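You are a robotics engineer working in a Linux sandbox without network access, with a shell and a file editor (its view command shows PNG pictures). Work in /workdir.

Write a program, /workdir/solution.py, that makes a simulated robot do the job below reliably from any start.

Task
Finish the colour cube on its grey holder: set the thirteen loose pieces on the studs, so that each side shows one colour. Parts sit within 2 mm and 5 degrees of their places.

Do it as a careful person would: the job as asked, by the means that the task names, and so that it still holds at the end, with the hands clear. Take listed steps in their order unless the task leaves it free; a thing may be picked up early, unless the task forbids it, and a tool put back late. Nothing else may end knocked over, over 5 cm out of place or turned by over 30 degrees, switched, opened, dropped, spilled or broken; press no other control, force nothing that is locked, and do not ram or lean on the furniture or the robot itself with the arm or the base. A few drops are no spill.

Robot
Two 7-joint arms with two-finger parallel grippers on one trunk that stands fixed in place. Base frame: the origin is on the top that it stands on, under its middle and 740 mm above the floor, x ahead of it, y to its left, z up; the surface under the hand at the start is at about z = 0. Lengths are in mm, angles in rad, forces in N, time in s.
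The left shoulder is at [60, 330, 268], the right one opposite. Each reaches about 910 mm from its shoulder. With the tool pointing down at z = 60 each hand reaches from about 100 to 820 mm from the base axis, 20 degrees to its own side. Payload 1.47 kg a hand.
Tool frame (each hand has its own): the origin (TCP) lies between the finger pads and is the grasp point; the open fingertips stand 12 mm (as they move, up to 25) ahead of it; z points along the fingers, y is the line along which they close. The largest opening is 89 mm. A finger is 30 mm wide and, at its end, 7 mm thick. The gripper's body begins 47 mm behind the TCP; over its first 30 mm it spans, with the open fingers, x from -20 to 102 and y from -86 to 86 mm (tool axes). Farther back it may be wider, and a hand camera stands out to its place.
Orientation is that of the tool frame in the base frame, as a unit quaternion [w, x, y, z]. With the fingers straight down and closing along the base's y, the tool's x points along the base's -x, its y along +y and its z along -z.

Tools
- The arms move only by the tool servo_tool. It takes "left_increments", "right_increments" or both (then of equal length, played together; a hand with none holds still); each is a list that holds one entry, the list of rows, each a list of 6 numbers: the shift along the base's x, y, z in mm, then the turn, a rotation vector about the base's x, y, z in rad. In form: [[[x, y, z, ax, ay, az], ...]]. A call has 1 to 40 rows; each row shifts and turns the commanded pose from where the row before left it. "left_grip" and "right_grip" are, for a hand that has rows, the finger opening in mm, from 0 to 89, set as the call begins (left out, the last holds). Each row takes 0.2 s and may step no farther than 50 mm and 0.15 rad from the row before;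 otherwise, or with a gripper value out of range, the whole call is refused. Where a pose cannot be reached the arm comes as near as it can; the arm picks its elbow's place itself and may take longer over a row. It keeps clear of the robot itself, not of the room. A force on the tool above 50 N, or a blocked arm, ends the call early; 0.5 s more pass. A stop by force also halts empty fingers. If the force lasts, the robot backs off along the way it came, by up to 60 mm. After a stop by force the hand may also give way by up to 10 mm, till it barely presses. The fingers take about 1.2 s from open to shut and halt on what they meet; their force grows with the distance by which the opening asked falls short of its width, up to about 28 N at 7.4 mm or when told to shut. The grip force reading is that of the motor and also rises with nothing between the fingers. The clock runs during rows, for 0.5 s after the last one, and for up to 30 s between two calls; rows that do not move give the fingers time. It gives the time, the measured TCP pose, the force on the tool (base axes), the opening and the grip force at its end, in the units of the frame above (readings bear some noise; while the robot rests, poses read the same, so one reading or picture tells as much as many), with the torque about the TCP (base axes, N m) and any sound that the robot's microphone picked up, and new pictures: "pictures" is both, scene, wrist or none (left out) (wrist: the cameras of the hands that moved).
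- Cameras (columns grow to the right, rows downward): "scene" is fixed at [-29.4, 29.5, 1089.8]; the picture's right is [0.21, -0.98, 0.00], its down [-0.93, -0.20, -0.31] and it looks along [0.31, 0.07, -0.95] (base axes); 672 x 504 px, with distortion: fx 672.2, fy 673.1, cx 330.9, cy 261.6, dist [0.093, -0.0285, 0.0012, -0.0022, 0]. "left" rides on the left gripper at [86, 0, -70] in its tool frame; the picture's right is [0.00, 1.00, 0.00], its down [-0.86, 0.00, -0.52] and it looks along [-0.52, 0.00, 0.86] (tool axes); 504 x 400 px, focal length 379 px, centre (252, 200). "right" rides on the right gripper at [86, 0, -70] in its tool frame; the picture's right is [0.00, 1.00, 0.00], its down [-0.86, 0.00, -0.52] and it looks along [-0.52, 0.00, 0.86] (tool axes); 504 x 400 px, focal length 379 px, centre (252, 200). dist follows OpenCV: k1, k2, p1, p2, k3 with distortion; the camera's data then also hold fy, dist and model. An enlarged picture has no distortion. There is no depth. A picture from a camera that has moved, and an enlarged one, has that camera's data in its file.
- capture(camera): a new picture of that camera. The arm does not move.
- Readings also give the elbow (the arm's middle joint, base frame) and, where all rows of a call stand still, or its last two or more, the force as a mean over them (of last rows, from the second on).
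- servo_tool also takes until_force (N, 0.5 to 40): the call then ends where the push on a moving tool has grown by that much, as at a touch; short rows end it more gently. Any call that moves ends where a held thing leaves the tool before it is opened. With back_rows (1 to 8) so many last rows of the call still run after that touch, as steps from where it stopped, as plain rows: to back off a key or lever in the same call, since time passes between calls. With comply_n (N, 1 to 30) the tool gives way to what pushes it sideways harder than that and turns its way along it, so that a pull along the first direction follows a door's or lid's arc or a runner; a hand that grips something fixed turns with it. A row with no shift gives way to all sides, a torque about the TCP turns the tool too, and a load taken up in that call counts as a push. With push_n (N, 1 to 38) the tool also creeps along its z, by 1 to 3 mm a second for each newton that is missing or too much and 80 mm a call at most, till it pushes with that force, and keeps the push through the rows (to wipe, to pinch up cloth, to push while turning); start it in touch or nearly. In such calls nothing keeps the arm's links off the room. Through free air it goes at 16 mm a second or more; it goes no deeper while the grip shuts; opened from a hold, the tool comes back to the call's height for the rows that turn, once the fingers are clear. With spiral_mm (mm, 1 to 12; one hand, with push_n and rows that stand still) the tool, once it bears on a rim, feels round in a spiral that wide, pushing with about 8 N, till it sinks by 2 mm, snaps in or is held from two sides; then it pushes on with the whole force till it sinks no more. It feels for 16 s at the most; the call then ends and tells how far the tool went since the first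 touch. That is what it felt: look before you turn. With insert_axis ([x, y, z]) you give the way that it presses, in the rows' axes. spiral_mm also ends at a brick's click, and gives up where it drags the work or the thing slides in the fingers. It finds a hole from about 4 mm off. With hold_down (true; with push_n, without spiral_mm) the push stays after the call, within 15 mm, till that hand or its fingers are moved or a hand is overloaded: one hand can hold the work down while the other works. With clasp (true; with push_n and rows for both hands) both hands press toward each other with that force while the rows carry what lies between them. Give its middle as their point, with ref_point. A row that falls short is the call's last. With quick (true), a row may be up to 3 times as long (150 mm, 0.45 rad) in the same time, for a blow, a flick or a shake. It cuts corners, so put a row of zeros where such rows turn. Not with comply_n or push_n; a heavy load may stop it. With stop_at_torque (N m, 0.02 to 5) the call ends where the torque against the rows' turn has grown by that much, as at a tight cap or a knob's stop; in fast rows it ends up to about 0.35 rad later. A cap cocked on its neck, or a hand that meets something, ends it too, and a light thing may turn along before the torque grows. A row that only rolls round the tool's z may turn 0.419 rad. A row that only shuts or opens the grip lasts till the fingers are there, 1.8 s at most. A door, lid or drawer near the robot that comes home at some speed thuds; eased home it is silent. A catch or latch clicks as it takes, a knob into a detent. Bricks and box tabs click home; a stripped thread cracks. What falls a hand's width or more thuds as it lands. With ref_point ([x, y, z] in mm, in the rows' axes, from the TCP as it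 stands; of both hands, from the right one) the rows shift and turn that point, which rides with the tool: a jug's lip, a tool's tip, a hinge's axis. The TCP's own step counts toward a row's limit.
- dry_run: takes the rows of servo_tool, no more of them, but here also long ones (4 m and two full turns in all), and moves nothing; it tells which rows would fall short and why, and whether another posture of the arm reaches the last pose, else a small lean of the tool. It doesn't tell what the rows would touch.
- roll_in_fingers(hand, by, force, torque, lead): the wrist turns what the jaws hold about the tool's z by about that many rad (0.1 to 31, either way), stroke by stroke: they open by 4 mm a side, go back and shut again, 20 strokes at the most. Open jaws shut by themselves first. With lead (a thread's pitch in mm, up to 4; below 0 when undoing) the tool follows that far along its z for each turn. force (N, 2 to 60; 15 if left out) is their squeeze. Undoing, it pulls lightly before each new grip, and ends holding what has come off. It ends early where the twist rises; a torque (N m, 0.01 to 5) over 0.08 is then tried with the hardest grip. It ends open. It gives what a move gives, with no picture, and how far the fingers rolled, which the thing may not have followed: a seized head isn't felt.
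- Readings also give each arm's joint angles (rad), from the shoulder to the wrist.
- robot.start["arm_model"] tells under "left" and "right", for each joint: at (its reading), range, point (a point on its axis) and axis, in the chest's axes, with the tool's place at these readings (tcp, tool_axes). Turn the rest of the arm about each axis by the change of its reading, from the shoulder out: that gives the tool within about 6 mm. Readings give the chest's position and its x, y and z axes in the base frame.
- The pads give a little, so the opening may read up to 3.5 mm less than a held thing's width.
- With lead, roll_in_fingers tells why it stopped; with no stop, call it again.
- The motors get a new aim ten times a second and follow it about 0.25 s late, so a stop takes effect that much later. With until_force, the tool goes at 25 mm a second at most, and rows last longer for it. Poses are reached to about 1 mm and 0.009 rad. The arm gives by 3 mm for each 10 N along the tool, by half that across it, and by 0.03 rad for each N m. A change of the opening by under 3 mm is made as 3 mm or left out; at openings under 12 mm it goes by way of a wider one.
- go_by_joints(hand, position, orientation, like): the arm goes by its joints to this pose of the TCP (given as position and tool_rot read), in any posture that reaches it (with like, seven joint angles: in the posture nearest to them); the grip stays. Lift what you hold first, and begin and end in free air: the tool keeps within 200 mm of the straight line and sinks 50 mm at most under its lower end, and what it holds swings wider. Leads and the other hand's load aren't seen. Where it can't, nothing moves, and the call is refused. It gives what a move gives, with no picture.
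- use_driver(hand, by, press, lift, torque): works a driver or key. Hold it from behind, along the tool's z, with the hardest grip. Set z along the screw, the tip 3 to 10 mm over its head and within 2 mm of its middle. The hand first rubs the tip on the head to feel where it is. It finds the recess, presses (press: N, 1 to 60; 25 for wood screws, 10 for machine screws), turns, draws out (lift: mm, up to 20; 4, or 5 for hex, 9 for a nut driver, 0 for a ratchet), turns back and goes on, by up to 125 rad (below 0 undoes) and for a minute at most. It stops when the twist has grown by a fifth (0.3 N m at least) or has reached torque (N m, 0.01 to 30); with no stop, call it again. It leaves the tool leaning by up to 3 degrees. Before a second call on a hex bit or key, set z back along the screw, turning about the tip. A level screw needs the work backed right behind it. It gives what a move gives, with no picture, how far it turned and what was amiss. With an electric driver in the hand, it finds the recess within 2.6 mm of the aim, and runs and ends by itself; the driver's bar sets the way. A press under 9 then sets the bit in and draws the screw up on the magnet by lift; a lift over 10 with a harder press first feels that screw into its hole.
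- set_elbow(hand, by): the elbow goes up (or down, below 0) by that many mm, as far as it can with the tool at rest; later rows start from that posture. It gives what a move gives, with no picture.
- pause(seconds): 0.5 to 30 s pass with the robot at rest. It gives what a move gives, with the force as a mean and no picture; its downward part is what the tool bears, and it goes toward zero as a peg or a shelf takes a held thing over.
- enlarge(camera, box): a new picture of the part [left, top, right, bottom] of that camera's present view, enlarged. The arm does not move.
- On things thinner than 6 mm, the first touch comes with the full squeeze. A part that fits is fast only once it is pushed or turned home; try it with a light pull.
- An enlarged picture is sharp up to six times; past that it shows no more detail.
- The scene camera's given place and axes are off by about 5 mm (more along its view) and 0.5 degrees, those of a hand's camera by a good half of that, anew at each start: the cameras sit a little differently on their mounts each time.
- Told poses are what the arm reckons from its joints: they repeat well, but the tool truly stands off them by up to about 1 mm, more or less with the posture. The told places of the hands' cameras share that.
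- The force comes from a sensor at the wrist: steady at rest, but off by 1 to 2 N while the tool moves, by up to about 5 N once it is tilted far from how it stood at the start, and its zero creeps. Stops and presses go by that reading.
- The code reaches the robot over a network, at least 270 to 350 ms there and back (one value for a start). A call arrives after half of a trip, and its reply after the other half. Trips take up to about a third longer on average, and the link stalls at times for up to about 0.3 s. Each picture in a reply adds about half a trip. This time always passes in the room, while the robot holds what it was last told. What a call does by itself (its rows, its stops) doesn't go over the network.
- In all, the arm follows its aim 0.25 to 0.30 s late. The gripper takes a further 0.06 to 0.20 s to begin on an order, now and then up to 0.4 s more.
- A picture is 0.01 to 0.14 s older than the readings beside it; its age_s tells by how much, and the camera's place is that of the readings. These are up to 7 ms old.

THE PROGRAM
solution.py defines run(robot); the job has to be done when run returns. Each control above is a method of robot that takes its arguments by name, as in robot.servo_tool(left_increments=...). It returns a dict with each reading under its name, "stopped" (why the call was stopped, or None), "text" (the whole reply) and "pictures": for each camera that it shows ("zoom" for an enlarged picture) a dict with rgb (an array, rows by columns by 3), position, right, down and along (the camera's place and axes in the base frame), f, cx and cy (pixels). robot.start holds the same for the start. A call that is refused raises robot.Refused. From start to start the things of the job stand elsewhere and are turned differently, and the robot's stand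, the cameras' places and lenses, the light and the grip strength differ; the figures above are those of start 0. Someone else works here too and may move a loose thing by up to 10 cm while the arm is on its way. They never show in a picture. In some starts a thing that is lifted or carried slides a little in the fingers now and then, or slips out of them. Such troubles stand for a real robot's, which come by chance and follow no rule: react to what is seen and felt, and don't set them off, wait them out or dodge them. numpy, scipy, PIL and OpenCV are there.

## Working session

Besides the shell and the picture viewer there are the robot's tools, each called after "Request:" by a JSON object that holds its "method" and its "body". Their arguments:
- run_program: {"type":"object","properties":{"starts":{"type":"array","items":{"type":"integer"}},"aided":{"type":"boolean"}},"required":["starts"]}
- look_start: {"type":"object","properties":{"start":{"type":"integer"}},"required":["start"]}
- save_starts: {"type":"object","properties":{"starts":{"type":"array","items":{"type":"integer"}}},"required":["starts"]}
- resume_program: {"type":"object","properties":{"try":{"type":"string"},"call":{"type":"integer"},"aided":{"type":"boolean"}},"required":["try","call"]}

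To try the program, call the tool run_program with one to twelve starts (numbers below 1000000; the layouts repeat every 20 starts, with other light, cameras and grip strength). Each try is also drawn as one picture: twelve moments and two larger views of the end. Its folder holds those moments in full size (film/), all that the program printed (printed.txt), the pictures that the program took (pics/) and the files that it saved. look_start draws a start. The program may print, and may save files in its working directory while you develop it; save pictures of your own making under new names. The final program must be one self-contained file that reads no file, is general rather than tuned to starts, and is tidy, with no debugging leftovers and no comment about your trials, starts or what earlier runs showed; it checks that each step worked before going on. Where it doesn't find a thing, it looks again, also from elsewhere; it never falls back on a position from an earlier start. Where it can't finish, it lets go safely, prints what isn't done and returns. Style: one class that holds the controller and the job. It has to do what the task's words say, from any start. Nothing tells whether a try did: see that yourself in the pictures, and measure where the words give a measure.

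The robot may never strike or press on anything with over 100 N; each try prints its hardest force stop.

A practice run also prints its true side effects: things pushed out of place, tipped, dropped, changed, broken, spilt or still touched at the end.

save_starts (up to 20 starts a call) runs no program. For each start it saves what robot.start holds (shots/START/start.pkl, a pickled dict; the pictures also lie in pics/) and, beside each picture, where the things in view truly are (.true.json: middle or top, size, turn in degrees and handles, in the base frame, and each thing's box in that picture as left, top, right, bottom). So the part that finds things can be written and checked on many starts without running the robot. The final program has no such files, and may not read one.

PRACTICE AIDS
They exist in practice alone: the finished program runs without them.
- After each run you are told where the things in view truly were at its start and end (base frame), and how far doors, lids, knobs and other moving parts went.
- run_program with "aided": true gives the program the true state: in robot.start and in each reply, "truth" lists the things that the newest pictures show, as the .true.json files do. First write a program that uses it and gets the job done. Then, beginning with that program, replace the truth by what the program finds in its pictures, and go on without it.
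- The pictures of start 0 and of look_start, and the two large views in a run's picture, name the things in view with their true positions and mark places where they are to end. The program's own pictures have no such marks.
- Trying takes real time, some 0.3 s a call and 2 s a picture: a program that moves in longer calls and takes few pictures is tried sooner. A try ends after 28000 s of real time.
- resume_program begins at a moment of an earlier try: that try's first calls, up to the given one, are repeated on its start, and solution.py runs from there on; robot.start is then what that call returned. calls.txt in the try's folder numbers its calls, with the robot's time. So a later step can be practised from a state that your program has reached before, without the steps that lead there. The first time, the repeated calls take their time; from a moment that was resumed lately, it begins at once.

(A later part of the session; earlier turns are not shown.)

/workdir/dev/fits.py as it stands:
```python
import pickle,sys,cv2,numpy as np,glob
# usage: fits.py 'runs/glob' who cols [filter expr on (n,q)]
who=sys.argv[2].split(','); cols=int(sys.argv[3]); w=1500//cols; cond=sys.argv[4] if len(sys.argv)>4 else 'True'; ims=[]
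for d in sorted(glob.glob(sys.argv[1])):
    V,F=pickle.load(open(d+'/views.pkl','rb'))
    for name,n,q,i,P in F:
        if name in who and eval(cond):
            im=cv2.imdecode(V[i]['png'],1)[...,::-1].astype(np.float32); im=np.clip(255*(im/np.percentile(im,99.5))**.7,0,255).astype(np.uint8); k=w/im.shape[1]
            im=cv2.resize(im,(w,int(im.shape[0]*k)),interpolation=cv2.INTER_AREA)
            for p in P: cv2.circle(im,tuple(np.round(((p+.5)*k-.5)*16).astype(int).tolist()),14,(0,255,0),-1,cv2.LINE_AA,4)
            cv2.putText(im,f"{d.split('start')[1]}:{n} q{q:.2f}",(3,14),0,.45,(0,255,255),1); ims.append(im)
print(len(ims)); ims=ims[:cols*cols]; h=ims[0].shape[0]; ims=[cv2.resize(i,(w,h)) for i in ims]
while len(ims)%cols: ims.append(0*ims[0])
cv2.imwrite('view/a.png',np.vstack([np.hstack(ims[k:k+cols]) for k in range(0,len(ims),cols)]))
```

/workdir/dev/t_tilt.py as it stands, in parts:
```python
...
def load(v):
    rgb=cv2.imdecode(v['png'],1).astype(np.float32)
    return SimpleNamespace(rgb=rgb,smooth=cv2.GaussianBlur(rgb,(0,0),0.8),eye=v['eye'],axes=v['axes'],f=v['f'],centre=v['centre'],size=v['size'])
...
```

Request:
{"method": "run_program", "body": {"starts": [0,1,14,15,18,19,11,8], "aided": true}}

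```text
start 0: the program ran to its end; ended at 1153 s after 609 calls; force stops 0; side effects: none; picture: runs/017_start0/film.png
truly, at the start (base frame, mm): studded piece middle [311.0, -48.0, 17.0], turned -98.0 degrees; studded piece middle [191.0, 179.0, 17.0], turned -126.0 degrees; studded piece middle [395.0, -46.0, 17.0], turned -90.0 degrees; studded piece middle [199.0, 258.0, 17.0], turned -97.0 degrees; plain piece middle [158.0, -17.0, 12.0], turned 147.0 degrees; edge piece middle [314.0, 409.0, 12.0], turned 108.0 degrees; edge piece middle [367.0, 215.0, 12.0], turned -174.0 degrees; edge piece middle [445.0, 94.0, 12.0], turned 74.0 degrees; edge piece middle [278.0, 484.0, 12.0], turned 1.0 degrees; corner piece middle [333.0, -193.0, 12.0], turned -87.0 degrees; corner piece middle [206.0, 37.0, 12.0], turned 26.0 degrees; corner piece middle [523.0, -196.0, 12.0], turned -1.0 degrees; corner piece middle [463.0, -14.0, 12.0], turned 169.0 degrees; cube leaflet middle [633.0, 90.0, 133.0], turned -90.0 degrees; tennis ball middle [513.0, 383.0, 33.0], turned 62.0 degrees
truly, at the end (base frame, mm): studded piece middle [364.0, 115.0, 59.0], turned -90.0 degrees; studded piece middle [364.0, 65.0, 59.0], turned -89.0 degrees; studded piece middle [314.0, 65.0, 59.0], turned -89.0 degrees; studded piece middle [314.0, 115.0, 59.0], turned -90.0 degrees; plain piece middle [339.0, 90.0, 80.0], turned -90.0 degrees; edge piece middle [364.0, 90.0, 80.0], turned -90.0 degrees; edge piece middle [314.0, 90.0, 80.0], turned -88.0 degrees; edge piece middle [339.0, 115.0, 80.0], turned -90.0 degrees; edge piece middle [339.0, 65.0, 80.0], turned -90.0 degrees; corner piece middle [364.0, 115.0, 80.0], turned -90.0 degrees; corner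 piece middle [364.0, 65.0, 80.0], turned -89.0 degrees; corner piece middle [314.0, 65.0, 80.0], turned -88.0 degrees; corner piece middle [313.0, 116.0, 80.0], turned -89.0 degrees; tennis ball middle [513.0, 383.0, 33.0], turned 62.0 degrees; fan motor middle [419.0, -490.0, 11.0], turned -90.0 degrees; fan shell middle [297.0, -510.0, 11.0], turned -87.0 degrees
The cube is finished.
[127 226] DROP at [ 27.  -24.3 123.4] built 1
[156 286] pick ((1, -1, 1), 'right', 4, (0, 1.08)) [ 428.5 -228.    34.6] True [-4.  0. 22.] 0
[172 321] DROP at [  5.4 -77.3 123.4] built 1
[197 370] pick ((1, -1, 1), 'right', 5, (-0.35, -0.35)) [427.9 -17.6  36.5] True [-7.  0. 28.] 0.3
[211 400] pick ((1, -1, 1), 'left', 4, (0, 1.08)) [301.4 -75.2  34.1] True [-4.  0. 22.] 0
[335 616] DROP at [-18.4 -10.9 149.2] built 6
[386 716] pick (None, 'right', 3, (0, 0)) [193.9  52.8  34.5] True [-4.  0. 22.] 0
[408 763] pick ((-1, 0, 2), 'left', 4, (0, 1.08)) [331.6 -70.7  34.7] True [-4.  0. 22.] 0
[461 871] pick ((0, -1, 2), 'left', 3, None) [181.9  23.6  42. ] False [-4.  0. 30.] 0
[482 920] pick (None, 'left', 3, (0, 0)) [283.  485.4  34.1] True [-4.  0. 22.] 0
[609 1153] END open [] pics 190 real 1140

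start 1: the program ran to its end; ended at 1348 s after 738 calls; force stops 0; side effects: none; picture: runs/017_start1/film.png
truly, at the start (base frame, mm): studded piece middle [340.0, 265.0, 17.0], turned 178.0 degrees; studded piece middle [330.0, -11.0, 17.0], turned 61.0 degrees; studded piece middle [175.0, -422.0, 17.0], turned 75.0 degrees; studded piece middle [249.0, 88.0, 17.0], turned -123.0 degrees; plain piece middle [202.0, -199.0, 12.0], turned 145.0 degrees; edge piece middle [252.0, -36.0, 12.0], turned 75.0 degrees; edge piece middle [428.0, 18.0, 12.0], turned -134.0 degrees; edge piece middle [346.0, -466.0, 12.0], turned -174.0 degrees; edge piece middle [476.0, -132.0, 12.0], turned 59.0 degrees; corner piece middle [349.0, -259.0, 12.0], turned -40.0 degrees; corner piece middle [306.0, 136.0, 12.0], turned 169.0 degrees; corner piece middle [282.0, -180.0, 12.0], turned 5.0 degrees; corner piece middle [191.0, -291.0, 12.0], turned -159.0 degrees; tennis ball middle [532.0, 159.0, 33.0], turned 108.0 degrees; cube leaflet middle [633.0, -110.0, 133.0], turned -90.0 degrees
truly, at the end (base frame, mm): studded piece middle [364.0, -85.0, 59.0], turned -90.0 degrees; studded piece middle [364.0, -135.0, 59.0], turned -90.0 degrees; studded piece middle [314.0, -135.0, 59.0], turned -90.0 degrees; studded piece middle [314.0, -85.0, 59.0], turned -90.0 degrees; plain piece middle [339.0, -110.0, 80.0], turned 90.0 degrees; edge piece middle [364.0, -110.0, 80.0], turned -90.0 degrees; edge piece middle [314.0, -110.0, 80.0], turned -90.0 degrees; edge piece middle [339.0, -85.0, 80.0], turned -90.0 degrees; edge piece middle [339.0, -135.0, 80.0], turned -90.0 degrees; corner piece middle [364.0, -85.0, 80.0], turned -91.0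 degrees; corner piece middle [364.0, -135.0, 80.0], turned -90.0 degrees; corner piece middle [314.0, -135.0, 80.0], turned -90.0 degrees; corner piece middle [314.0, -85.0, 80.0], turned -89.0 degrees; tennis ball middle [532.0, 159.0, 33.0], turned 108.0 degrees; cube leaflet middle [633.0, -110.0, 133.0], turned -90.0 degrees
The cube is finished.
[292 498] pick (None, 'right', 4, (0, 1.08)) [  85.2 -128.8   34.5] False [-4.  0. 22.] 0.3
[303 517] pick (None, 'right', 4, (0, 1.08)) [  85.4 -129.4   34.2] False [-4.  0. 22.] 0.3
[314 536] pick (None, 'right', 4, (0, 1.08)) [  85.3 -129.3   34.3] False [-4.  0. 22.] 0.3
[327 558] pick (None, 'right', 5, (-0.35, -0.35)) [  83.8 -114.1   31.7] True [-4.  0. 22.] 0
[349 605] pick ((-1, 1, 1), 'right', 4, (0, 1.08)) [ 360.4 -355.2   34.3] True [-4.  0. 22.] 0
[393 685] pick ((0, 0, 2), 'right', 2, (-0.35, -0.35)) [ 208.1 -191.5   39.5] True [ 0.  0. 29.] 0
[448 780] DROP at [-31.2   2.5 148.7] built 6
[516 936] inspect 1 of 1
[547 991] DROP at [  9.7 -21.1 149. ] built 8
[569 1034] pick ((0, -1, 2), 'right', 1, (0, 1.08)) [ 343.1 -222.4   34. ] True [-4.  0. 22.] 0
[585 1065] pick ((0, -1, 2), 'right', 4, (0, 1.08)) [ 358.4 -361.9   34.6] True [-4.  0. 22.] 0
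[662 1210] pick ((-1, -1, 2), 'right', 2, (0, 0)) [ 283.3 -184.2   34.2] True [-4.  0. 22.] 0
[698 1275] pick ((-1, 1, 2), 'right', 1, (-0.55, -0.55)) [ 205.6 -287.5   36.9] True [ 0.  0. 29.] 0
[738 1348] END open [] pics 234 real 1353

start 14: the program ran to its end; ended at 882 s after 507 calls; force stops 1, the hardest at 80 N; side effects: none; picture: runs/017_start14/film.png
truly, at the start (base frame, mm): studded piece middle [403.0, -81.0, 17.0], turned 167.0 degrees; studded piece middle [366.0, 51.0, 17.0], turned -178.0 degrees; studded piece middle [448.0, -205.0, 17.0], turned -9.0 degrees; studded piece middle [172.0, -48.0, 17.0], turned -77.0 degrees; plain piece middle [308.0, -184.0, 12.0], turned -69.0 degrees; edge piece middle [76.0, 125.0, 12.0], turned -95.0 degrees; edge piece middle [378.0, -273.0, 12.0], turned 66.0 degrees; edge piece middle [192.0, -94.0, 12.0], turned 7.0 degrees; edge piece middle [116.0, -15.0, 12.0], turned 22.0 degrees; corner piece middle [432.0, 48.0, 12.0], turned 89.0 degrees; corner piece middle [394.0, 320.0, 12.0], turned 115.0 degrees; corner piece middle [107.0, 39.0, 12.0], turned -36.0 degrees; corner piece middle [333.0, 173.0, 12.0], turned -73.0 degrees; cube leaflet middle [583.0, -10.0, 133.0], turned -90.0 degrees; tennis ball middle [492.0, 310.0, 33.0], turned 65.0 degrees
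truly, at the end (base frame, mm): studded piece middle [314.0, 15.0, 59.0], turned -90.0 degrees; studded piece middle [314.0, -35.0, 59.0], turned -90.0 degrees; studded piece middle [264.0, -35.0, 59.0], turned -89.0 degrees; studded piece middle [264.0, 15.0, 59.0], turned -90.0 degrees; plain piece middle [289.0, -10.0, 80.0], turned 90.0 degrees; edge piece middle [314.0, -10.0, 80.0], turned -90.0 degrees; edge piece middle [264.0, -10.0, 80.0], turned -90.0 degrees; edge piece middle [289.0, 15.0, 80.0], turned -90.0 degrees; edge piece middle [289.0, -35.0, 80.0], turned -90.0 degrees; corner piece middle [314.0, 15.0, 80.0], turned -89.0 degrees; corner piece middle [314.0, -35.0, 80.0], turned -90.0 degrees; corner piece middle [264.0, -35.0, 80.0], turned -88.0 degrees; corner piece middle [264.0, 16.0, 80.0], turned -90.0 degrees; tennis ball middle [492.0, 310.0, 33.0], turned 65.0 degrees; fan motor middle [369.0, -590.0, 11.0], turned -90.0 degrees
The cube is finished.
[157 253] pick ((-1, -1, 1), 'right', 3, (0.35, 0.35)) [ 443.3 -202.9   34.2] True [-4.  0. 22.] 0
[270 440] STOP ['move', 'travel', 'place'] [326.2, -237.4, 85.1] stopped in row 6 (right hand): the held thing left the tool; the comma
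[307 503] DROP at [ -0.2  53.6 148.5] built 7
[387 651] inhand (1, -1, 2) 3 (array([-1.7, -0. ,  3. ]), 0.0) 1.0 corn [ -0.4   2.5 -33.3] yaw -90.0 tilt 0
[402 675] pick ((-1, -1, 2), 'left', 2, None) [106.7  38.9  42.2] False [ 0.  0. 30.] 0
[438 733] DROP at [-78.8 -13.7 147.9] built 12
[465 791] pick ((-1, 1, 2), 'left', 4, (-0.35, 0.87)) [192.5 -14.5  31.7] True [-4.  0. 22.] -0.3
[507 881] END open [] pics 162 real 889

start 15: the program ran to its end; ended at 963 s after 541 calls; force stops 0; side effects: none; picture: runs/017_start15/film.png
truly, at the start (base frame, mm): studded piece middle [225.0, 76.0, 17.0], turned 94.0 degrees; studded piece middle [144.0, -93.0, 17.0], turned -114.0 degrees; studded piece middle [243.0, -401.0, 17.0], turned -81.0 degrees; studded piece middle [363.0, 161.0, 17.0], turned -84.0 degrees; plain piece middle [426.0, -18.0, 12.0], turned 92.0 degrees; edge piece middle [298.0, 56.0, 12.0], turned -176.0 degrees; edge piece middle [179.0, -147.0, 12.0], turned 57.0 degrees; edge piece middle [258.0, -279.0, 12.0], turned -119.0 degrees; edge piece middle [193.0, 214.0, 12.0], turned 178.0 degrees; corner piece middle [398.0, -269.0, 12.0], turned 61.0 degrees; corner piece middle [139.0, 24.0, 12.0], turned 80.0 degrees; corner piece middle [357.0, -396.0, 12.0], turned 55.0 degrees; corner piece middle [353.0, 277.0, 12.0], turned 64.0 degrees; tennis ball middle [508.0, 275.0, 33.0], turned 89.0 degrees; cube leaflet middle [575.0, -28.0, 133.0], turned -92.0 degrees
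truly, at the end (base frame, mm): studded piece middle [314.0, -35.0, 59.0], turned -91.0 degrees; studded piece middle [314.0, -85.0, 59.0], turned -89.0 degrees; studded piece middle [264.0, -85.0, 59.0], turned -90.0 degrees; studded piece middle [264.0, -35.0, 59.0], turned -89.0 degrees; plain piece middle [289.0, -60.0, 80.0], turned -91.0 degrees; edge piece middle [314.0, -60.0, 80.0], turned -90.0 degrees; edge piece middle [264.0, -60.0, 80.0], turned -90.0 degrees; edge piece middle [289.0, -35.0, 80.0], turned -90.0 degrees; edge piece middle [289.0, -85.0, 80.0], turned -90.0 degrees; corner piece middle [314.0, -35.0, 80.0], turned -91.0 degrees; corner piece middle [314.0, -85.0, 80.0], turned -89.0 degrees; corner piece middle [264.0, -85.0, 80.0], turned -89.0 degrees; corner piece middle [264.0, -35.0, 80.0], turned -90.0 degrees; tennis ball middle [508.0, 275.0, 33.0], turned 89.0 degrees
The cube is finished.
[152 245] DROP at [ 30.2 -24.8 123.4] built 1
[197 333] pick ((-1, -1, 1), 'right', 0, (-0.35, -0.35)) [ 253.3 -398.9   31.6] True [-4.  0. 22.] 0
[256 437] DROP at [-30.2  32.9 123.3] built 3
[279 478] pick ((-1, 1, 1), 'left', 4, (0, 1.08)) [224.4  28.6  34.4] True [-4.  0. 22.] 0
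[297 513] DROP at [-11.9  -1.3 122.9] built 3
[541 963] END open [] pics 166 real 952

start 18: the program ran to its end; ended at 939 s after 495 calls; force stops 0; side effects: none; picture: runs/017_start18/film.png
truly, at the start (base frame, mm): studded piece middle [475.0, -53.0, 17.0], turned -55.0 degrees; studded piece middle [498.0, -279.0, 17.0], turned 179.0 degrees; studded piece middle [368.0, -217.0, 17.0], turned -121.0 degrees; studded piece middle [188.0, 177.0, 17.0], turned -155.0 degrees; plain piece middle [243.0, 21.0, 12.0], turned 98.0 degrees; edge piece middle [367.0, 96.0, 12.0], turned 52.0 degrees; edge piece middle [243.0, -116.0, 12.0], turned 180.0 degrees; edge piece middle [170.0, -6.0, 12.0], turned 81.0 degrees; corner piece middle [433.0, -168.0, 12.0], turned -22.0 degrees; corner piece middle [248.0, 120.0, 12.0], turned 137.0 degrees; corner piece middle [446.0, -117.0, 12.0], turned -60.0 degrees; corner piece middle [361.0, 269.0, 12.0], turned 31.0 degrees; cube leaflet middle [633.0, -60.0, 133.0], turned -90.0 degrees; tennis ball middle [565.0, 249.0, 33.0], turned 123.0 degrees
truly, at the end (base frame, mm): studded piece middle [364.0, -85.0, 59.0], turned -90.0 degrees; studded piece middle [314.0, -85.0, 59.0], turned -90.0 degrees; studded piece middle [314.0, -35.0, 59.0], turned -90.0 degrees; plain piece middle [339.0, -60.0, 80.0], turned -89.0 degrees; edge piece middle [364.0, -60.0, 80.0], turned -90.0 degrees; edge piece middle [314.0, -60.0, 80.0], turned -90.0 degrees; edge piece middle [339.0, -35.0, 80.0], turned -90.0 degrees; edge piece middle [339.0, -85.0, 80.0], turned -90.0 degrees; corner piece middle [364.0, -35.0, 80.0], turned -90.0 degrees; corner piece middle [364.0, -85.0, 80.0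], turned -89.0 degrees; corner piece middle [314.0, -85.0, 80.0], turned -90.0 degrees; corner piece middle [314.0, -35.0, 80.0], turned -89.0 degrees; tennis ball middle [565.0, 249.0, 33.0], turned 123.0 degrees
The cube is finished.
[196 345] pick ((0, 0, 2), 'right', 0, None) [242.9  19.8  42.4] False [ 0.  0. 30.] 0
[201 359] pick ((0, 0, 2), 'left', 0, None) [243.1  21.2  42.4] False [ 0.  0. 30.] 0
[242 442] pick (None, 'right', 2, (-0.55, -0.55)) [ 186.2 -252.6   36.8] True [ 0.  0. 29.] 0
[304 561] DROP at [-29.7   2.  149.1] built 6
[351 676] inspect 1 of 1
[495 939] END open [] pics 167 real 915

start 19: the program ran to its end; ended at 1111 s after 626 calls; force stops 0; side effects: none; picture: runs/017_start19/film.png
truly, at the start (base frame, mm): studded piece middle [236.0, 316.0, 17.0], turned -177.0 degrees; studded piece middle [328.0, -321.0, 17.0], turned -76.0 degrees; studded piece middle [371.0, -69.0, 17.0], turned 7.0 degrees; studded piece middle [212.0, -17.0, 17.0], turned 167.0 degrees; plain piece middle [146.0, -95.0, 12.0], turned 41.0 degrees; edge piece middle [302.0, 204.0, 12.0], turned -102.0 degrees; edge piece middle [101.0, -175.0, 12.0], turned 31.0 degrees; edge piece middle [382.0, -335.0, 12.0], turned 120.0 degrees; corner piece middle [329.0, -178.0, 12.0], turned -22.0 degrees; corner piece middle [329.0, 161.0, 12.0], turned -84.0 degrees; corner piece middle [456.0, -226.0, 12.0], turned 141.0 degrees; corner piece middle [198.0, 123.0, 12.0], turned -166.0 degrees; tennis ball middle [443.0, 331.0, 33.0], turned 75.0 degrees; cube leaflet middle [583.0, 40.0, 133.0], turned -90.0 degrees
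truly, at the end (base frame, mm): studded piece middle [314.0, 15.0, 59.0], turned -90.0 degrees; studded piece middle [264.0, 15.0, 59.0], turned -90.0 degrees; plain piece middle [289.0, 40.0, 80.0], turned -1.0 degrees; edge piece middle [314.0, 40.0, 80.0], turned -90.0 degrees; edge piece middle [264.0, 40.0, 80.0], turned -90.0 degrees; edge piece middle [289.0, 65.0, 80.0], turned -90.0 degrees; edge piece middle [289.0, 15.0, 80.0], turned -90.0 degrees; corner piece middle [314.0, 65.0, 80.0], turned -90.0 degrees; corner piece middle [314.0, 15.0, 80.0], turned -90.0 degrees; corner piece middle [264.0, 15.0, 80.0], turned -90.0 degrees; corner piece middle [264.0, 65.0, 80.0], turned -90.0 degrees; tennis ball middle [443.0, 331.0, 33.0], turned 75.0 degrees; fan motor middle [369.0, -540.0, 11.0], turned -90.0 degrees; fan shell middle [247.0, -560.0, 11.0], turned -87.0 degrees
The cube is finished.
[123 211] inhand (1, -1, 1) 0 (array([ 0.2, -0.1,  2.8]), -0.0) 1.0 stud [ -0.4  -0.3 -28.7] yaw -90.0 tilt 0
[157 274] pick ((-1, 1, 1), 'right', 1, None) [210.9 -16.   42.1] False [ 0.  0. 30.] 0
[170 299] STOP ['move', 'travel', 'place'] [213.1, 85.7, 123.3] stopped in row 17 (left hand): the held thing left the tool; the comma
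[208 369] pick (None, 'left', 2, (0, 0)) [204.1  80.2  41.5] False [ 0.  0. 29.] 0.3
[238 423] STOP ['move', 'travel', 'place'] [185.5, -56.8, 85.1] stopped in row 8 (right hand): the held thing left the tool; the comma
[252 450] DROP at [-14.   70.3 148.1] built 4
[314 570] pick ((0, 0, 2), 'right', 0, (0, 1.08)) [209.3 165.7  34.4] True [-4.  0. 22.] 0
[328 598] pick ((0, 0, 2), 'right', 4, (0, 1.08)) [ 256.5 -113.4   34.7] True [-4.  0. 22.] 0
[401 704] pick ((-1, 0, 2), 'right', 3, (-0.55, -0.55)) [ 113.9 -168.    36.7] True [ 0.  0. 29.] 0
[437 778] inhand (0, 1, 2) 1 (array([ 2.2, -0.1,  5.2]), 0.1) 0.98 edge [ -0.6  -1.9 -35. ] yaw -90.0 tilt 0
[491 875] pick ((0, -1, 2), 'right', 3, (-0.35, -0.35)) [158.7 295.   31.7] True [-4.  0. 22.] 0
[626 1110] END open [] pics 192 real 1141

start 11: the program ran to its end; ended at 953 s after 577 calls; force stops 0; side effects: none; picture: runs/017_start11/film.png
truly, at the start (base frame, mm): studded piece middle [350.0, 322.0, 17.0], turned -142.0 degrees; studded piece middle [387.0, -132.0, 17.0], turned -8.0 degrees; studded piece middle [347.0, -228.0, 17.0], turned -82.0 degrees; studded piece middle [160.0, 31.0, 17.0], turned -90.0 degrees; edge piece middle [163.0, 80.0, 12.0], turned -116.0 degrees; edge piece middle [377.0, -82.0, 12.0], turned -85.0 degrees; edge piece middle [276.0, -193.0, 12.0], turned -106.0 degrees; corner piece middle [226.0, 76.0, 12.0], turned -124.0 degrees; corner piece middle [56.0, 180.0, 12.0], turned 147.0 degrees; corner piece middle [354.0, 44.0, 12.0], turned 124.0 degrees; corner piece middle [355.0, -182.0, 12.0], turned -18.0 degrees; cube leaflet middle [533.0, -60.0, 133.0], turned -90.0 degrees; tennis ball middle [432.0, 244.0, 33.0], turned 92.0 degrees
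truly, at the end (base frame, mm): studded piece middle [264.0, -85.0, 59.0], turned -89.0 degrees; studded piece middle [214.0, -85.0, 59.0], turned -90.0 degrees; plain piece middle [239.0, -60.0, 80.0], turned 1.0 degrees; edge piece middle [264.0, -60.0, 80.0], turned -90.0 degrees; edge piece middle [214.0, -60.0, 80.0], turned -89.0 degrees; edge piece middle [239.0, -35.0, 80.0], turned -90.0 degrees; edge piece middle [239.0, -85.0, 80.0], turned -90.0 degrees; corner piece middle [264.0, -35.0, 80.0], turned -91.0 degrees; corner piece middle [264.0, -85.0, 80.0], turned -89.0 degrees; corner piece middle [214.0, -85.0, 80.0], turned -90.0 degrees; corner piece middle [214.0, -35.0, 80.0], turned -89.0 degrees; tennis ball middle [432.0, 244.0, 33.0], turned 92.0 degrees; cube leaflet middle [536.0, -62.0, 133.0], turned -91.0 degrees
The cube is finished.
[281 454] DROP at [ -0.9  31.1 148.9] built 7
[312 513] inspect 1 of 1
[321 531] inhand (0, -1, 2) 1 (array([-1. ,  0. ,  3.7]), 0.3) 1.0 edge [ -0.3   2.  -33.8] yaw -90.0 tilt 0
[341 568] DROP at [ 26.2  25.8 148.9] built 9
[438 749] inspect 1 of 1
[489 795] pick ((1, -1, 2), 'left', 3, (0.7, 0.7)) [ 65.4 172.6  31.5] True [-4.  0. 22.] 0
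[577 953] END open [] pics 210 real 997

start 8: the program ran to its end; ended at 1300 s after 700 calls; force stops 0; side effects: none; picture: runs/017_start8/film.png
truly, at the start (base frame, mm): studded piece middle [342.0, 345.0, 17.0], turned 134.0 degrees; studded piece middle [316.0, 126.0, 17.0], turned 89.0 degrees; studded piece middle [444.0, -25.0, 17.0], turned -149.0 degrees; studded piece middle [449.0, 25.0, 17.0], turned -124.0 degrees; plain piece middle [506.0, -27.0, 12.0], turned 8.0 degrees; edge piece middle [404.0, 148.0, 12.0], turned -6.0 degrees; edge piece middle [234.0, -163.0, 12.0], turned 126.0 degrees; edge piece middle [145.0, 18.0, 12.0], turned -54.0 degrees; edge piece middle [331.0, 242.0, 12.0], turned 94.0 degrees; corner piece middle [432.0, 79.0, 12.0], turned 166.0 degrees; corner piece middle [137.0, 116.0, 12.0], turned -11.0 degrees; corner piece middle [162.0, -269.0, 12.0], turned 139.0 degrees; corner piece middle [441.0, 266.0, 12.0], turned -14.0 degrees; tennis ball middle [491.0, 340.0, 33.0], turned 79.0 degrees; cube leaflet middle [633.0, -10.0, 133.0], turned -90.0 degrees
truly, at the end (base frame, mm): studded piece middle [364.0, 15.0, 59.0], turned -89.0 degrees; studded piece middle [364.0, -35.0, 59.0], turned -89.0 degrees; studded piece middle [314.0, -35.0, 59.0], turned -90.0 degrees; studded piece middle [314.0, 15.0, 59.0], turned -91.0 degrees; plain piece middle [339.0, -10.0, 80.0], turned -180.0 degrees; edge piece middle [364.0, -10.0, 80.0], turned -90.0 degrees; edge piece middle [314.0, -10.0, 80.0], turned -90.0 degrees; edge piece middle [339.0, 15.0, 80.0], turned -90.0 degrees; edge piece middle [339.0, -35.0, 80.0], turned -90.0 degrees; corner piece middle [364.0, 15.0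, 80.0], turned -90.0 degrees; corner piece middle [364.0, -35.0, 80.0], turned -90.0 degrees; corner piece middle [314.0, -35.0, 80.0], turned -90.0 degrees; corner piece middle [314.0, 15.0, 80.0], turned -89.0 degrees; tennis ball middle [491.0, 340.0, 33.0], turned 79.0 degrees; fan motor middle [419.0, -590.0, 11.0], turned -90.0 degrees
The cube is finished.
[140 236] pick ((1, -1, 1), 'left', 3, None) [318.7 125.9  42.2] False [ 0.  0. 30.] 0
[168 293] DROP at [ 28.1 -25.2 123.2] built 1
[203 358] pick ((1, -1, 1), 'right', 4, (0, 1.08)) [431.3 -58.6  41.4] True [ 0.  0. 29.] 0
[303 538] DROP at [ 31.4  -3.6 149.9] built 5
[357 654] pick (None, 'right', 0, (0, 0)) [143.3  22.1  34.1] False [-4.  0. 22.] 0
[363 665] pick ((1, 0, 2), 'right', 4, (0, 1.08)) [416.3 -82.2  34.5] True [-4.  0. 22.] -0.3
[377 694] DROP at [ 49.5  29.  148.4] built 5
[418 776] pick (None, 'left', 2, (0, 0)) [434.7  85.4  34.1] True [-4.  0. 22.] 0
[441 829] pick ((1, 0, 2), 'left', 4, (0, 1.08)) [494.3  69.3  41.4] True [ 0.  0. 29.] 0
[477 904] STOP ['move', 'travel', 'place'] [262.1, -105.9, 85.9] stopped in row 13 (left hand): the held thing left the tool; the comma
[619 1151] pick ((-1, -1, 2), 'right', 2, (-0.55, -0.55)) [ 172.6 -257.1   37.1] True [ 0.  0. 29.] 0
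[633 1176] STOP ['move', 'travel', 'place'] [322.0, -116.2, 92.4] stopped in row 12 (right hand): the held thing left the tool; the comm
[700 1299] END open [] pics 238 real 1294
```

```bash
cd /workdir && grep -n -i -E "force on the tool (rose|exceed|above)|too (high|great)|above 50|overload" runs/017_start14/trace.txt | cut -c1-300 | head; grep -E "stopped in" runs/017_start14/trace.txt | grep -v "changed by as much" | cut -c1-330; echo; grep -E "stopped in" runs/017_start14/trace.txt | grep  "changed by as much" | cut -c1-130
```

```text
[160 258]    move/set_down/handle right [397.6, -212.3, 38.5] o 24.4 F [-6.6, -5.3, -3.0] stopped in row 8 (right hand): the force on the tool passed its limit at 80 N (the reading 
[270 440]    move/travel/place right [326.2, -237.4, 85.1] o 9.2 F [-0.6, 0.0, 0.5] stopped in row 6 (right hand): the held thing left the tool; the commanded pose is now the 
[270 440] STOP ['move', 'travel', 'place'] [326.2, -237.4, 85.1] stopped in row 6 (right hand): the held thing left the tool; the comma

[121 193]    move/lower/place right [314.2, 14.0, 93.7] o 24.4 F [-0.5, 0.1, 0.4] stopped in row 5 (right hand): the force on the 
[143 231]    move/lower/place left [314.7, -33.4, 93.7] o 24.4 F [0.0, -0.9, 0.6] stopped in row 6 (left hand): the force on the t
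[194 316]    move/lower/place right [264.5, -34.9, 93.6] o 24.4 F [-1.1, -0.7, 0.4] stopped in row 6 (right hand): the force on th
[215 347]    move/lower/place right [264.6, 13.4, 93.6] o 24.4 F [-0.8, 0.0, 1.2] stopped in row 7 (right hand): the force on the 
[236 387]    move/lower/place right [289.2, -9.7, 110.3] o 24.4 F [-0.6, 0.0, 1.0] stopped in row 13 (right hand): the force on th
[256 420]    move/lower/place right [317.1, -10.1, 110.9] o 24.4 F [0.6, 0.1, 0.4] stopped in row 13 (right hand): the force on th
[293 480]    move/lower/place right [264.0, -10.2, 118.1] o 24.4 F [-0.5, 0.3, 0.9] stopped in row 5 (right hand): the force on th
[331 547]    move/lower/place left [289.6, 18.8, 110.9] o 24.4 F [-0.5, 0.4, -0.3] stopped in row 13 (left hand): the force on the
[351 585]    move/lower/place left [288.9, -38.3, 110.9] o 24.4 F [-0.1, 0.3, -0.2] stopped in row 13 (left hand): the force on th
[372 622]    move/lower/place left [315.5, 14.8, 118.3] o 24.4 F [-0.4, 0.5, 0.0] stopped in row 7 (left hand): the force on the t
[393 660]    move/lower/place left [313.7, -37.1, 118.2] o 24.4 F [-0.3, 0.4, 0.1] stopped in row 11 (left hand): the force on the
[422 709]    move/lower/place left [264.9, -34.7, 118.4] o 24.4 F [-0.5, 0.1, 0.1] stopped in row 7 (left hand): the force on the 
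[468 804]    move/set_down/handle left [273.9, 138.3, 36.1] o 24.4 F [0.2, 0.4, 0.4] stopped in row 15 (left hand): the force on t
[487 837]    move/lower/place left [263.5, 14.0, 117.9] o 24.4 F [-0.4, 0.1, -0.2] stopped in row 6 (left hand): the force on the 
```

```bash
cd /workdir && awk -F'[][ ]' '$2>=283 && $2<=328' runs/017_start1/trace.txt | grep -v -E "wall|overhang" | cut -c1-170; echo; awk -F'[][ ]' '$2>=188 && $2<=243' runs/017_start18/trace.txt | grep -v -E "wall|overhang" | cut -c1-170
```

```text
[283 486]    swing/park/use right [360.5, -330.1, 359.7] o 34.9 F [0.5, -0.1, 0.2]  
[284 486] REFUSED go_by_joints ['swing', 'travel', 'pick'] it found no way there; nothing moved
[285 486] REFUSED go_by_joints ['swing', 'travel', 'pick'] it found no way there; nothing moved
[285 486] pick (None, 'left', 4, (0, 1.08)) [  84.  -129.1   34.5] None [-4.  0. 22.] 0
[285 486] pick (None, 'left', 4, (-0.35, 0.87)) [  84.3 -136.4   31.8] None [-4.  0. 22.] 0
[286 488]    swing/park/use left [360.0, 330.1, 360.4] o 88.7 F [-0.1, 0.3, 0.3]  
[288 494]    move/travel/pick right [85.7, -128.7, 79.9] o 34.9 F [0.4, 0.0, 0.8]  
[289 494]   examine [  83.9 -125.1   12.5] [  84.1 -125.6   12.2] .....,..,,....,......., 0.93 stud [-1.1  4.6 -0.2] yaw 92.0 tilt 90
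[290 496]    move/pick/handle right [85.6, -129.4, 57.6] o 34.9 F [0.3, 0.1, 0.3]  
[291 497]    move/pick/handle right [85.4, -129.0, 50.5] o 34.9 F [0.1, 0.2, 0.6]  
[292 498]    move/pick/handle right [85.6, -129.1, 80.1] o 34.9 F [0.4, 0.4, 0.6]  
[292 498] pick (None, 'right', 4, (0, 1.08)) [  85.2 -128.8   34.5] False [-4.  0. 22.] 0.3
[293 501]    move/swing/park right [85.1, -129.2, 225.4] o 34.9 F [0.3, 0.2, 0.4]  
[294 504]    swing/park/use right [360.5, -329.9, 360.2] o 34.9 F [0.5, 0.4, 0.7]  
[295 504] REFUSED go_by_joints ['swing', 'travel', 'pick'] it found no way there; nothing moved
[296 504] REFUSED go_by_joints ['swing', 'travel', 'pick'] it found no way there; nothing moved
[296 504] pick (None, 'left', 4, (0, 1.08)) [  84.2 -129.6   34.2] None [-4.  0. 22.] 0
[296 504] pick (None, 'left', 4, (-0.35, 0.87)) [  84.4 -136.9   31.5] None [-4.  0. 22.] 0
[297 507]    swing/park/use left [360.0, 330.1, 360.4] o 88.7 F [-0.2, 0.2, 0.4]  
[299 513]    move/travel/pick right [85.7, -129.9, 79.4] o 34.9 F [0.3, -0.2, 0.2]  
[300 513]   examine [  84.1 -125.6   12.2] [  84.  -125.5   12.3] .....,..,,.....,........, 0.93 stud [-1.   4.5 -0.3] yaw 92.0 tilt 90
[301 515]    move/pick/handle right [85.1, -129.5, 57.3] o 34.9 F [0.3, -0.1, 0.5]  
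[302 516]    move/pick/handle right [85.1, -129.5, 51.9] o 34.9 F [0.3, 0.3, 0.2]  
[303 517]    move/pick/handle right [85.7, -129.4, 79.6] o 34.9 F [0.4, 0.2, 0.3]  
[303 517] pick (None, 'right', 4, (0, 1.08)) [  85.4 -129.4   34.2] False [-4.  0. 22.] 0.3
[304 519]    move/swing/park right [85.6, -129.4, 225.6] o 34.9 F [0.5, 0.1, 0.5]  
[305 523]    swing/park/use right [360.3, -330.1, 360.5] o 34.9 F [0.5, 0.3, 0.3]  
[306 523] REFUSED go_by_joints ['swing', 'travel', 'pick'] it found no way there; nothing moved
[307 523] REFUSED go_by_joints ['swing', 'travel', 'pick'] it found no way there; nothing moved
[307 523] pick (None, 'left', 4, (0, 1.08)) [  84.1 -129.5   34.3] None [-4.  0. 22.] 0
[307 523] pick (None, 'left', 4, (-0.35, 0.87)) [  84.3 -136.8   31.6] None [-4.  0. 22.] 0
[308 525]    swing/park/use left [360.0, 330.1, 360.4] o 88.7 F [-0.2, 0.2, 0.2]  
[310 532]    move/travel/pick right [85.7, -130.2, 79.3] o 34.9 F [0.3, 0.4, 0.4]  
[311 532]   examine [  84.  -125.5   12.3] [  84.2 -125.4   12.4] .....,..,,......,........., 0.93 stud [-1.2  4.4 -0.4] yaw 92.0 tilt 90
[312 533]    move/pick/handle right [86.3, -129.0, 57.0] o 34.9 F [0.6, 0.4, 0.3]  
[313 535]    move/pick/handle right [85.5, -129.6, 52.5] o 34.9 F [0.7, 0.0, 0.4]  
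[314 536]    move/pick/handle right [85.6, -129.1, 79.3] o 34.9 F [0.7, 0.3, 0.9]  
[314 536] pick (None, 'right', 4, (0, 1.08)) [  85.3 -129.3   34.3] False [-4.  0. 22.] 0.3
[315 538]    move/swing/park right [85.5, -129.3, 224.2] o 34.9 F [0.6, 0.3, 0.1]  
[316 542]    swing/park/use right [360.5, -330.2, 360.0] o 34.9 F [0.4, 0.2, 0.1]  
[317 542] REFUSED go_by_joints ['swing', 'travel', 'pick'] it found no way there; nothing moved
[318 542] REFUSED go_by_joints ['swing', 'travel', 'pick'] it found no way there; nothing moved
[318 542] pick (None, 'left', 4, (0, 1.08)) [  84.3 -129.4   34.4] None [-4.  0. 22.] 0
[318 542] pick (None, 'left', 4, (-0.35, 0.87)) [  84.6 -136.7   31.7] None [-4.  0. 22.] 0
[319 542] REFUSED go_by_joints ['swing', 'travel', 'pick'] it found no way there; nothing moved
[320 542] REFUSED go_by_joints ['swing', 'travel', 'pick'] it found no way there; nothing moved
[320 542] pick (None, 'left', 4, (0, 0)) [  84.3 -129.4   34.4] None [-4.  0. 22.] 0
[321 545]    swing/park/use left [360.0, 330.1, 360.4] o 88.7 F [0.1, 0.3, 0.3]  
[323 553]    move/travel/pick right [83.8, -98.9, 74.2] o 34.9 F [0.3, 0.0, 0.4]  
[324 553]   examine [  84.2 -125.4   12.4] [  83.1 -125.1   12.1] .....,...,,......,.........., 0.93 stud [-0.1  4.1 -0.1] yaw 92.0 tilt 90
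[325 554]    move/pick/handle right [83.4, -105.6, 53.1] o 34.9 F [0.5, -0.1, 0.6]  
[326 556]    move/pick/handle right [83.9, -113.2, 32.3] o 34.9 F [0.6, 0.2, 0.7]  
[327 558]    grip/pick/handle right [83.9, -113.3, 32.3] o 24.5 F [1.0, 0.2, 0.6]  
[327 558] pick (None, 'right', 5, (-0.35, -0.35)) [  83.8 -114.1   31.7] True [-4.  0. 22.] 0

[188 330]    fit locate_cube q 0.9 [339.5 -59.2  -0.6] d [ 0.2 -0.1 -0.5] [ 0.1 -0.1  0.1]
[188 330]    fit seated q 1.0 [314.5 -34.7  54.6] d [ 0.3 -0.3 -0.3] [ 0.   0.4 -0.6]
[188 330] check (-1, 1, 1) True stud [-0.2 -0.8  3.6] yaw -91.0 tilt 0
[190 336]    move/travel/pick right [242.3, 19.9, 87.8] o 34.8 F [-0.1, 0.5, 0.8]  
[191 336]   examine [242.9  19.8  12.4] [243.1  21.2  12.4] ....,..,...,..,UUUUUUUUUU, 1.0 plai [-0.1 -0.2 -0.4] yaw 98.0 tilt 0
[192 337]    move/pick/handle right [242.4, 21.2, 65.2] o 34.8 F [-0.3, 0.2, 1.2]  
[193 339]    move/pick/handle right [242.4, 20.8, 42.8] o 34.8 F [-0.3, 0.2, 1.0]  
[194 342]    grip/pick/handle right [242.5, 20.9, 42.7] o 9.7 F [-0.2, 0.4, 1.0]  
[195 344]    grip/pick/handle right [242.5, 20.9, 42.7] o 34.8 F [-0.2, 0.3, 1.0]  
[196 345]    move/pick/handle right [242.1, 21.3, 87.9] o 34.8 F [-0.1, 0.2, 0.8]  
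[196 345] pick ((0, 0, 2), 'right', 0, None) [242.9  19.8  42.4] False [ 0.  0. 30.] 0
[197 347]    move/swing/park right [242.2, 21.4, 226.0] o 34.8 F [-0.4, 0.5, 1.0]  
[198 351]    swing/park/use right [360.1, -330.3, 360.1] o 34.8 F [-0.2, 0.4, 0.7]  
[200 359]    move/travel/pick left [242.4, 20.3, 87.7] o 34.8 F [0.4, 0.1, 0.0]  
[201 359]   examine [243.1  21.2  12.4] NONE q 0.0 edge [-73.1 -27.2  -0.4] yaw 81.0 tilt 0
[201 359] pick ((0, 0, 2), 'left', 0, None) [243.1  21.2  42.4] False [ 0.  0. 30.] 0
[202 362]    move/swing/park left [242.7, 20.8, 225.3] o 34.8 F [0.3, 0.5, -0.1]  
[203 366]    swing/park/use left [360.2, 330.0, 360.1] o 34.8 F [0.4, 0.5, 0.0]  
[204 368]    swing/survey/advance right [339.6, -459.7, 279.6] o 34.8 F [0.0, 0.4, 0.8]  
[205 371]    grip/survey/advance right [339.6, -459.4, 279.6] o 88.8 F [0.0, 0.4, 0.9]  
[207 371]   examine [ 105.4 -306.8   12.5] NONE q 0.28 edge [68.6 43.8 -0.5] yaw -51.0 tilt 0
[207 371] observed 8 known 7 of 9 chance 1.86
[208 375]    swing/survey/advance right [338.8, -139.0, 279.7] o 88.8 F [-0.1, 0.2, 1.2]  
[210 375]   examine [162.5  33.5  12.5] [162.8  32.9  12.3] .,,,B,U, 0.8 plai [ 1.2 -1.9 -0.3] yaw 88.0 tilt 0
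[210 375] observed 9 known 7 of 9 chance 1.27
[211 381]    swing/park/use right [359.8, -330.2, 360.3] o 88.8 F [0.0, 0.5, 0.7]  
[212 383]    swing/survey/advance left [338.6, 260.1, 280.1] o 34.8 F [0.8, 0.5, -0.1]  
[213 386]    grip/survey/advance left [339.0, 260.0, 280.1] o 88.8 F [0.2, 0.2, -0.3]  
[215 386]   examine [162.8  32.9  12.3] [164.1  30.1  12.1] ..,.,,B,UU, 1.0 plai [-0.1  0.9 -0.1] yaw 88.0 tilt 0
[215 386] observed 9 known 7 of 9 chance 1.11
[216 390]    swing/survey/advance left [338.8, 260.1, 279.9] o 88.8 F [0.3, 0.6, 0.1]  
[218 390]   examine [164.1  30.1  12.1] [164.4  30.   12.2] ...,..,,B,UUU, 1.0 plai [-0.4  1.  -0.2] yaw 88.0 tilt 0
[219 390]   examine [-36.  282.3  12.5] NONE q 0.27 plai [ 200.  -251.3   -0.5] yaw 88.0 tilt 0
[219 390] observed 9 known 7 of 9 chance 1.04
[220 396]    swing/park/use left [360.0, 330.2, 359.7] o 88.8 F [0.3, 0.5, 0.3]  
[221 399]    swing/survey/advance right [419.2, -218.8, 280.4] o 88.8 F [-0.4, 0.0, 0.8]  
[223 399]   examine [164.4  30.   12.2] [163.9  31.6  12.2] ....,..,,B.,UUUU, 0.61 plai [ 0.1 -0.6 -0.2] yaw 88.0 tilt 0
[223 399] observed 9 known 7 of 9 chance 1.0
[224 404]    swing/survey/advance right [178.9, -59.3, 280.2] o 88.8 F [0.2, 0.6, 0.7]  
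[226 404]   examine [ 173.6 -262.5   12. ] [ 174.4 -262.2   12.1] ...,..,,..,UUUUU, 0.81 edge [-0.4 -0.8 -0.1] yaw -51.0 tilt 0
[226 404] observed 9 known 7 of 9 chance 0.93
[227 410]    swing/survey/advance right [339.5, -298.7, 280.0] o 88.8 F [-0.1, 0.5, 0.7]  
[228 410] observed 9 known 7 of 9 chance 0.92
[229 414]    swing/survey/advance right [339.2, -218.3, 280.3] o 88.8 F [0.0, 0.5, 0.5]  
[230 414] observed 9 known 7 of 9 chance 0.92
[231 418]    swing/park/use right [360.1, -330.1, 360.4] o 88.8 F [0.2, 0.7, 0.7]  
[232 420]    swing/survey/advance left [338.8, 339.7, 279.6] o 88.8 F [0.1, 0.3, -0.1]  
[233 420] observed 9 known 7 of 9 chance 0.82
[234 424]    swing/survey/advance left [418.3, 260.7, 280.4] o 88.8 F [-0.2, 0.6, 0.0]  
[235 424] observed 9 known 7 of 9 chance 0.78
[236 431]    swing/park/use left [360.2, 329.8, 359.9] o 88.8 F [0.2, 0.2, -0.2]  
[238 436]    move/travel/pick right [203.6, -237.2, 74.8] o 34.8 F [-0.4, 0.4, 0.4]  
[239 436]   examine [ 174.4 -262.2   12.1] [ 174.4 -262.6   12.1] ....,..,,..,UUUUUU, 1.0 edge [-0.4 -0.4 -0.1] yaw -51.0 tilt 0
[240 438]    move/pick/handle right [195.1, -245.5, 55.7] o 34.8 F [-0.3, 0.3, 1.1]  
[241 440]    move/pick/handle right [185.9, -252.9, 37.2] o 34.8 F [0.0, 0.2, 0.8]  
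[242 442]    grip/pick/handle right [185.9, -252.8, 37.3] o 24.3 F [-0.1, 0.3, 0.9]  
[242 442] pick (None, 'right', 2, (-0.55, -0.55)) [ 186.2 -252.6   36.8] True [ 0.  0. 29.] 0
```

```bash
cd /workdir && awk -F'[][ ]' '$2>=143 && $2<=178' runs/017_start14/trace.txt | grep -v -E "wall|overhang" | cut -c1-420; python3 - <<'E'
import pickle,numpy as np
np.set_printoptions(precision=2,suppress=True,linewidth=220)
M,free,start=pickle.load(open('runs/017_start14/moves.pkl','rb'))
for m in M:
    if 156<=m['n']<=162: print(m['n'],m['who'][:3],np.array(m['pos']),np.array(m['after']),m['stopped'],np.array(m['k'].get('right_increments',[[0]])[0]).sum(0))
E
python3 dev/fits.py 'runs/017_start18' examine 4 '190<=n<=225'
```

```text
[143 231]    move/lower/place left [314.7, -33.4, 93.7] o 24.4 F [0.0, -0.9, 0.6] stopped in row 6 (left hand): the force on the tool changed by as much as was asked; the c 
[144 233]    grip/place/handle left [314.7, -32.0, 93.6] o 27.3 F [0.1, 0.5, -0.2]  
[145 234]    move/place/handle left [314.5, -32.9, 109.3] o 27.3 F [-0.3, 0.6, -0.4]  
[145 234] place (1, -1, 1) True
[146 236]    move/check/handle left [314.4, -32.7, 145.6] o 88.9 F [-0.4, 0.5, -0.2]  
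[148 239]    move/travel/check left [343.0, -62.6, 145.6] o 88.9 F [-0.1, 0.2, 0.0]  
[149 239]    fit locate_cube q 0.96 [288.8 -10.4  -0. ] d [-0.5  0.1 -0.1] [ 0.  -0.1  0.1]
[149 239]    fit seated q 1.0 [313.8 -35.3  55.1] d [-0.  -0.1 -0.4] [-0.2 -0.1  0.2]
[149 239] check (1, -1, 1) True stud [-0.4  0.3  3.4] yaw -90.0 tilt 0
[150 241]    move/swing/park left [342.4, -62.6, 225.8] o 88.9 F [-0.2, 0.3, -0.5]  
[151 243]    swing/park/use left [359.4, 330.7, 360.0] o 88.9 F [-0.3, 0.7, -0.8]  
[153 247]    move/travel/pick right [428.1, -200.6, 76.7] o 34.8 F [0.3, -0.3, 0.7]  
[154 247]   examine [ 447.  -203.5   12.2] [ 448.6 -205.6   12.5] .,,P,T,..., 1.0 stud [-0.6  0.6  4.5] yaw -9.0 tilt 0
[155 249]    move/pick/handle right [436.8, -203.8, 56.3] o 34.8 F [-0.2, -0.1, 0.0]  
[156 251]    move/pick/handle right [444.6, -204.9, 35.1] o 34.8 F [-0.4, 0.0, 0.6]  
[157 253]    grip/pick/handle right [444.4, -205.1, 35.0] o 24.4 F [-0.5, 0.1, 0.7]  
[157 253] pick ((-1, -1, 1), 'right', 3, (0.35, 0.35)) [ 443.3 -202.9   34.2] True [-4.  0. 22.] 0
[159 256]    move/travel/set_down right [399.6, -190.5, 54.4] o 24.4 F [0.4, -1.3, 0.7]  
[160 258]    move/set_down/handle right [397.6, -212.3, 38.5] o 24.4 F [-6.6, -5.3, -3.0] stopped in row 8 (right hand): the force on the tool passed its limit at 80 N (the reading 
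[161 261]    grip/set_down/handle right [399.9, -223.7, 42.3] o 35.2 F [-0.4, -0.1, 0.6]  
[162 263]    move/set_down/handle right [378.6, -231.7, 80.9] o 35.2 F [-0.7, 0.0, 0.6]  
[163 263]   examine [ 401.1 -210.9   12.5] NONE q 0.22 stud [-15.1 -21.1   4.5] yaw 19.0 tilt 0
[163 263] set_down [ 378.6 -231.7   80.9] True
[164 266]    move/swing/survey right [378.9, -232.4, 225.7] o 35.2 F [-0.5, 0.2, 0.6]  
[165 268]    swing/survey/advance right [368.9, -330.2, 279.9] o 35.2 F [-0.4, -0.1, 0.7]  
[166 270]    grip/survey/advance right [368.9, -330.4, 280.0] o 88.9 F [-0.2, -0.2, 0.4]  
[168 270]   examine [ 385.7 -231.    12.6] [ 385.7 -230.8   12.4] ,,,P,., 1.0 stud [ 0.3 -1.2  4.6] yaw 19.0 tilt 0
[169 270]   examine [ 337.1 -283.3   12.4] [ 337.5 -283.4   12.3] ,,,.,U, 0.78 edge [ 0.5 -0.6 -0.3] yaw 109.0 tilt 0
[169 270] observed 11 known 8 of 11 chance 2.63
[170 276]    swing/survey/advance right [448.9, -11.4, 280.0] o 88.9 F [-0.4, -0.3, 0.5]  
[172 276]   examine [ 337.5 -283.4   12.3] [ 337.2 -284.9   12.1] P,.,,.,UU, 0.87 edge [ 0.8  0.9 -0.1] yaw 109.0 tilt 0
[173 276]   examine [ 509.8 -136.9   12.5] NONE q 0.46 stud [-123.8  -95.1    4.5] yaw 19.0 tilt 0
[173 276] observed 11 known 9 of 11 chance 2.01
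[174 281]    swing/park/use right [360.2, -332.1, 360.0] o 88.9 F [-0.2, -0.3, 0.3]  
[175 282]    swing/survey/advance left [449.0, 390.3, 279.1] o 88.9 F [-0.1, 0.5, -0.3]  
[177 282]   examine [333.8 173.5  12.1] [333.1 172.9  12.1] .,K,P,..,UUU, 0.89 corn [-0.1  0.1 -0.1] yaw -73.0 tilt 0
[178 282]   examine [499.8 187.6  12.5] NONE q 0.41 corn [ -67.8 -139.6   -0.5] yaw 89.0 tilt 0
[178 282] observed 11 known 11 of 11 chance 1.42
156 ['move', 'pick', 'handle'] [ 444.6 -204.9   35.1] [-0.44  0.17  0.66  2.61 -1.29  0.23  1.6 ] None [  7.61  -1.24 -21.14   0.     0.     0.  ]
157 ['grip', 'pick', 'handle'] [ 444.4 -205.1   35. ] [-0.44  0.17  0.66  2.61 -1.29  0.23  1.6 ] None [0 0 0 0 0 0]
159 ['move', 'travel', 'set_down'] [ 399.6 -190.5   54.4] [ 0.32 -0.06  0.13  2.89  0.21 -0.04 -0.16] None [-44.33  15.48  20.03   0.     0.     0.56]
160 ['move', 'set_down', 'handle'] [ 397.6 -212.3   38.5] [ 0.3  -0.01  0.1   2.9   0.23 -0.06 -0.17] stopped in row 8 (right hand): the force on the tool passed its limit at 80 N (the readings are from after the stop); the commanded pose is now the measured one [  0.   0. -26.   0.   0.   0.]
161 ['grip', 'set_down', 'handle'] [ 399.9 -223.7   42.3] [ 0.28 -0.03  0.1   2.92  0.25 -0.08 -0.13] None [0 0 0 0 0 0]
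162 ['move', 'set_down', 'handle'] [ 378.6 -231.7   80.9] [ 0.16 -0.31  0.21  2.97  0.3   0.17 -0.15] None [-14.26  -5.89  42.27  -0.    -0.     0.  ]
10
```

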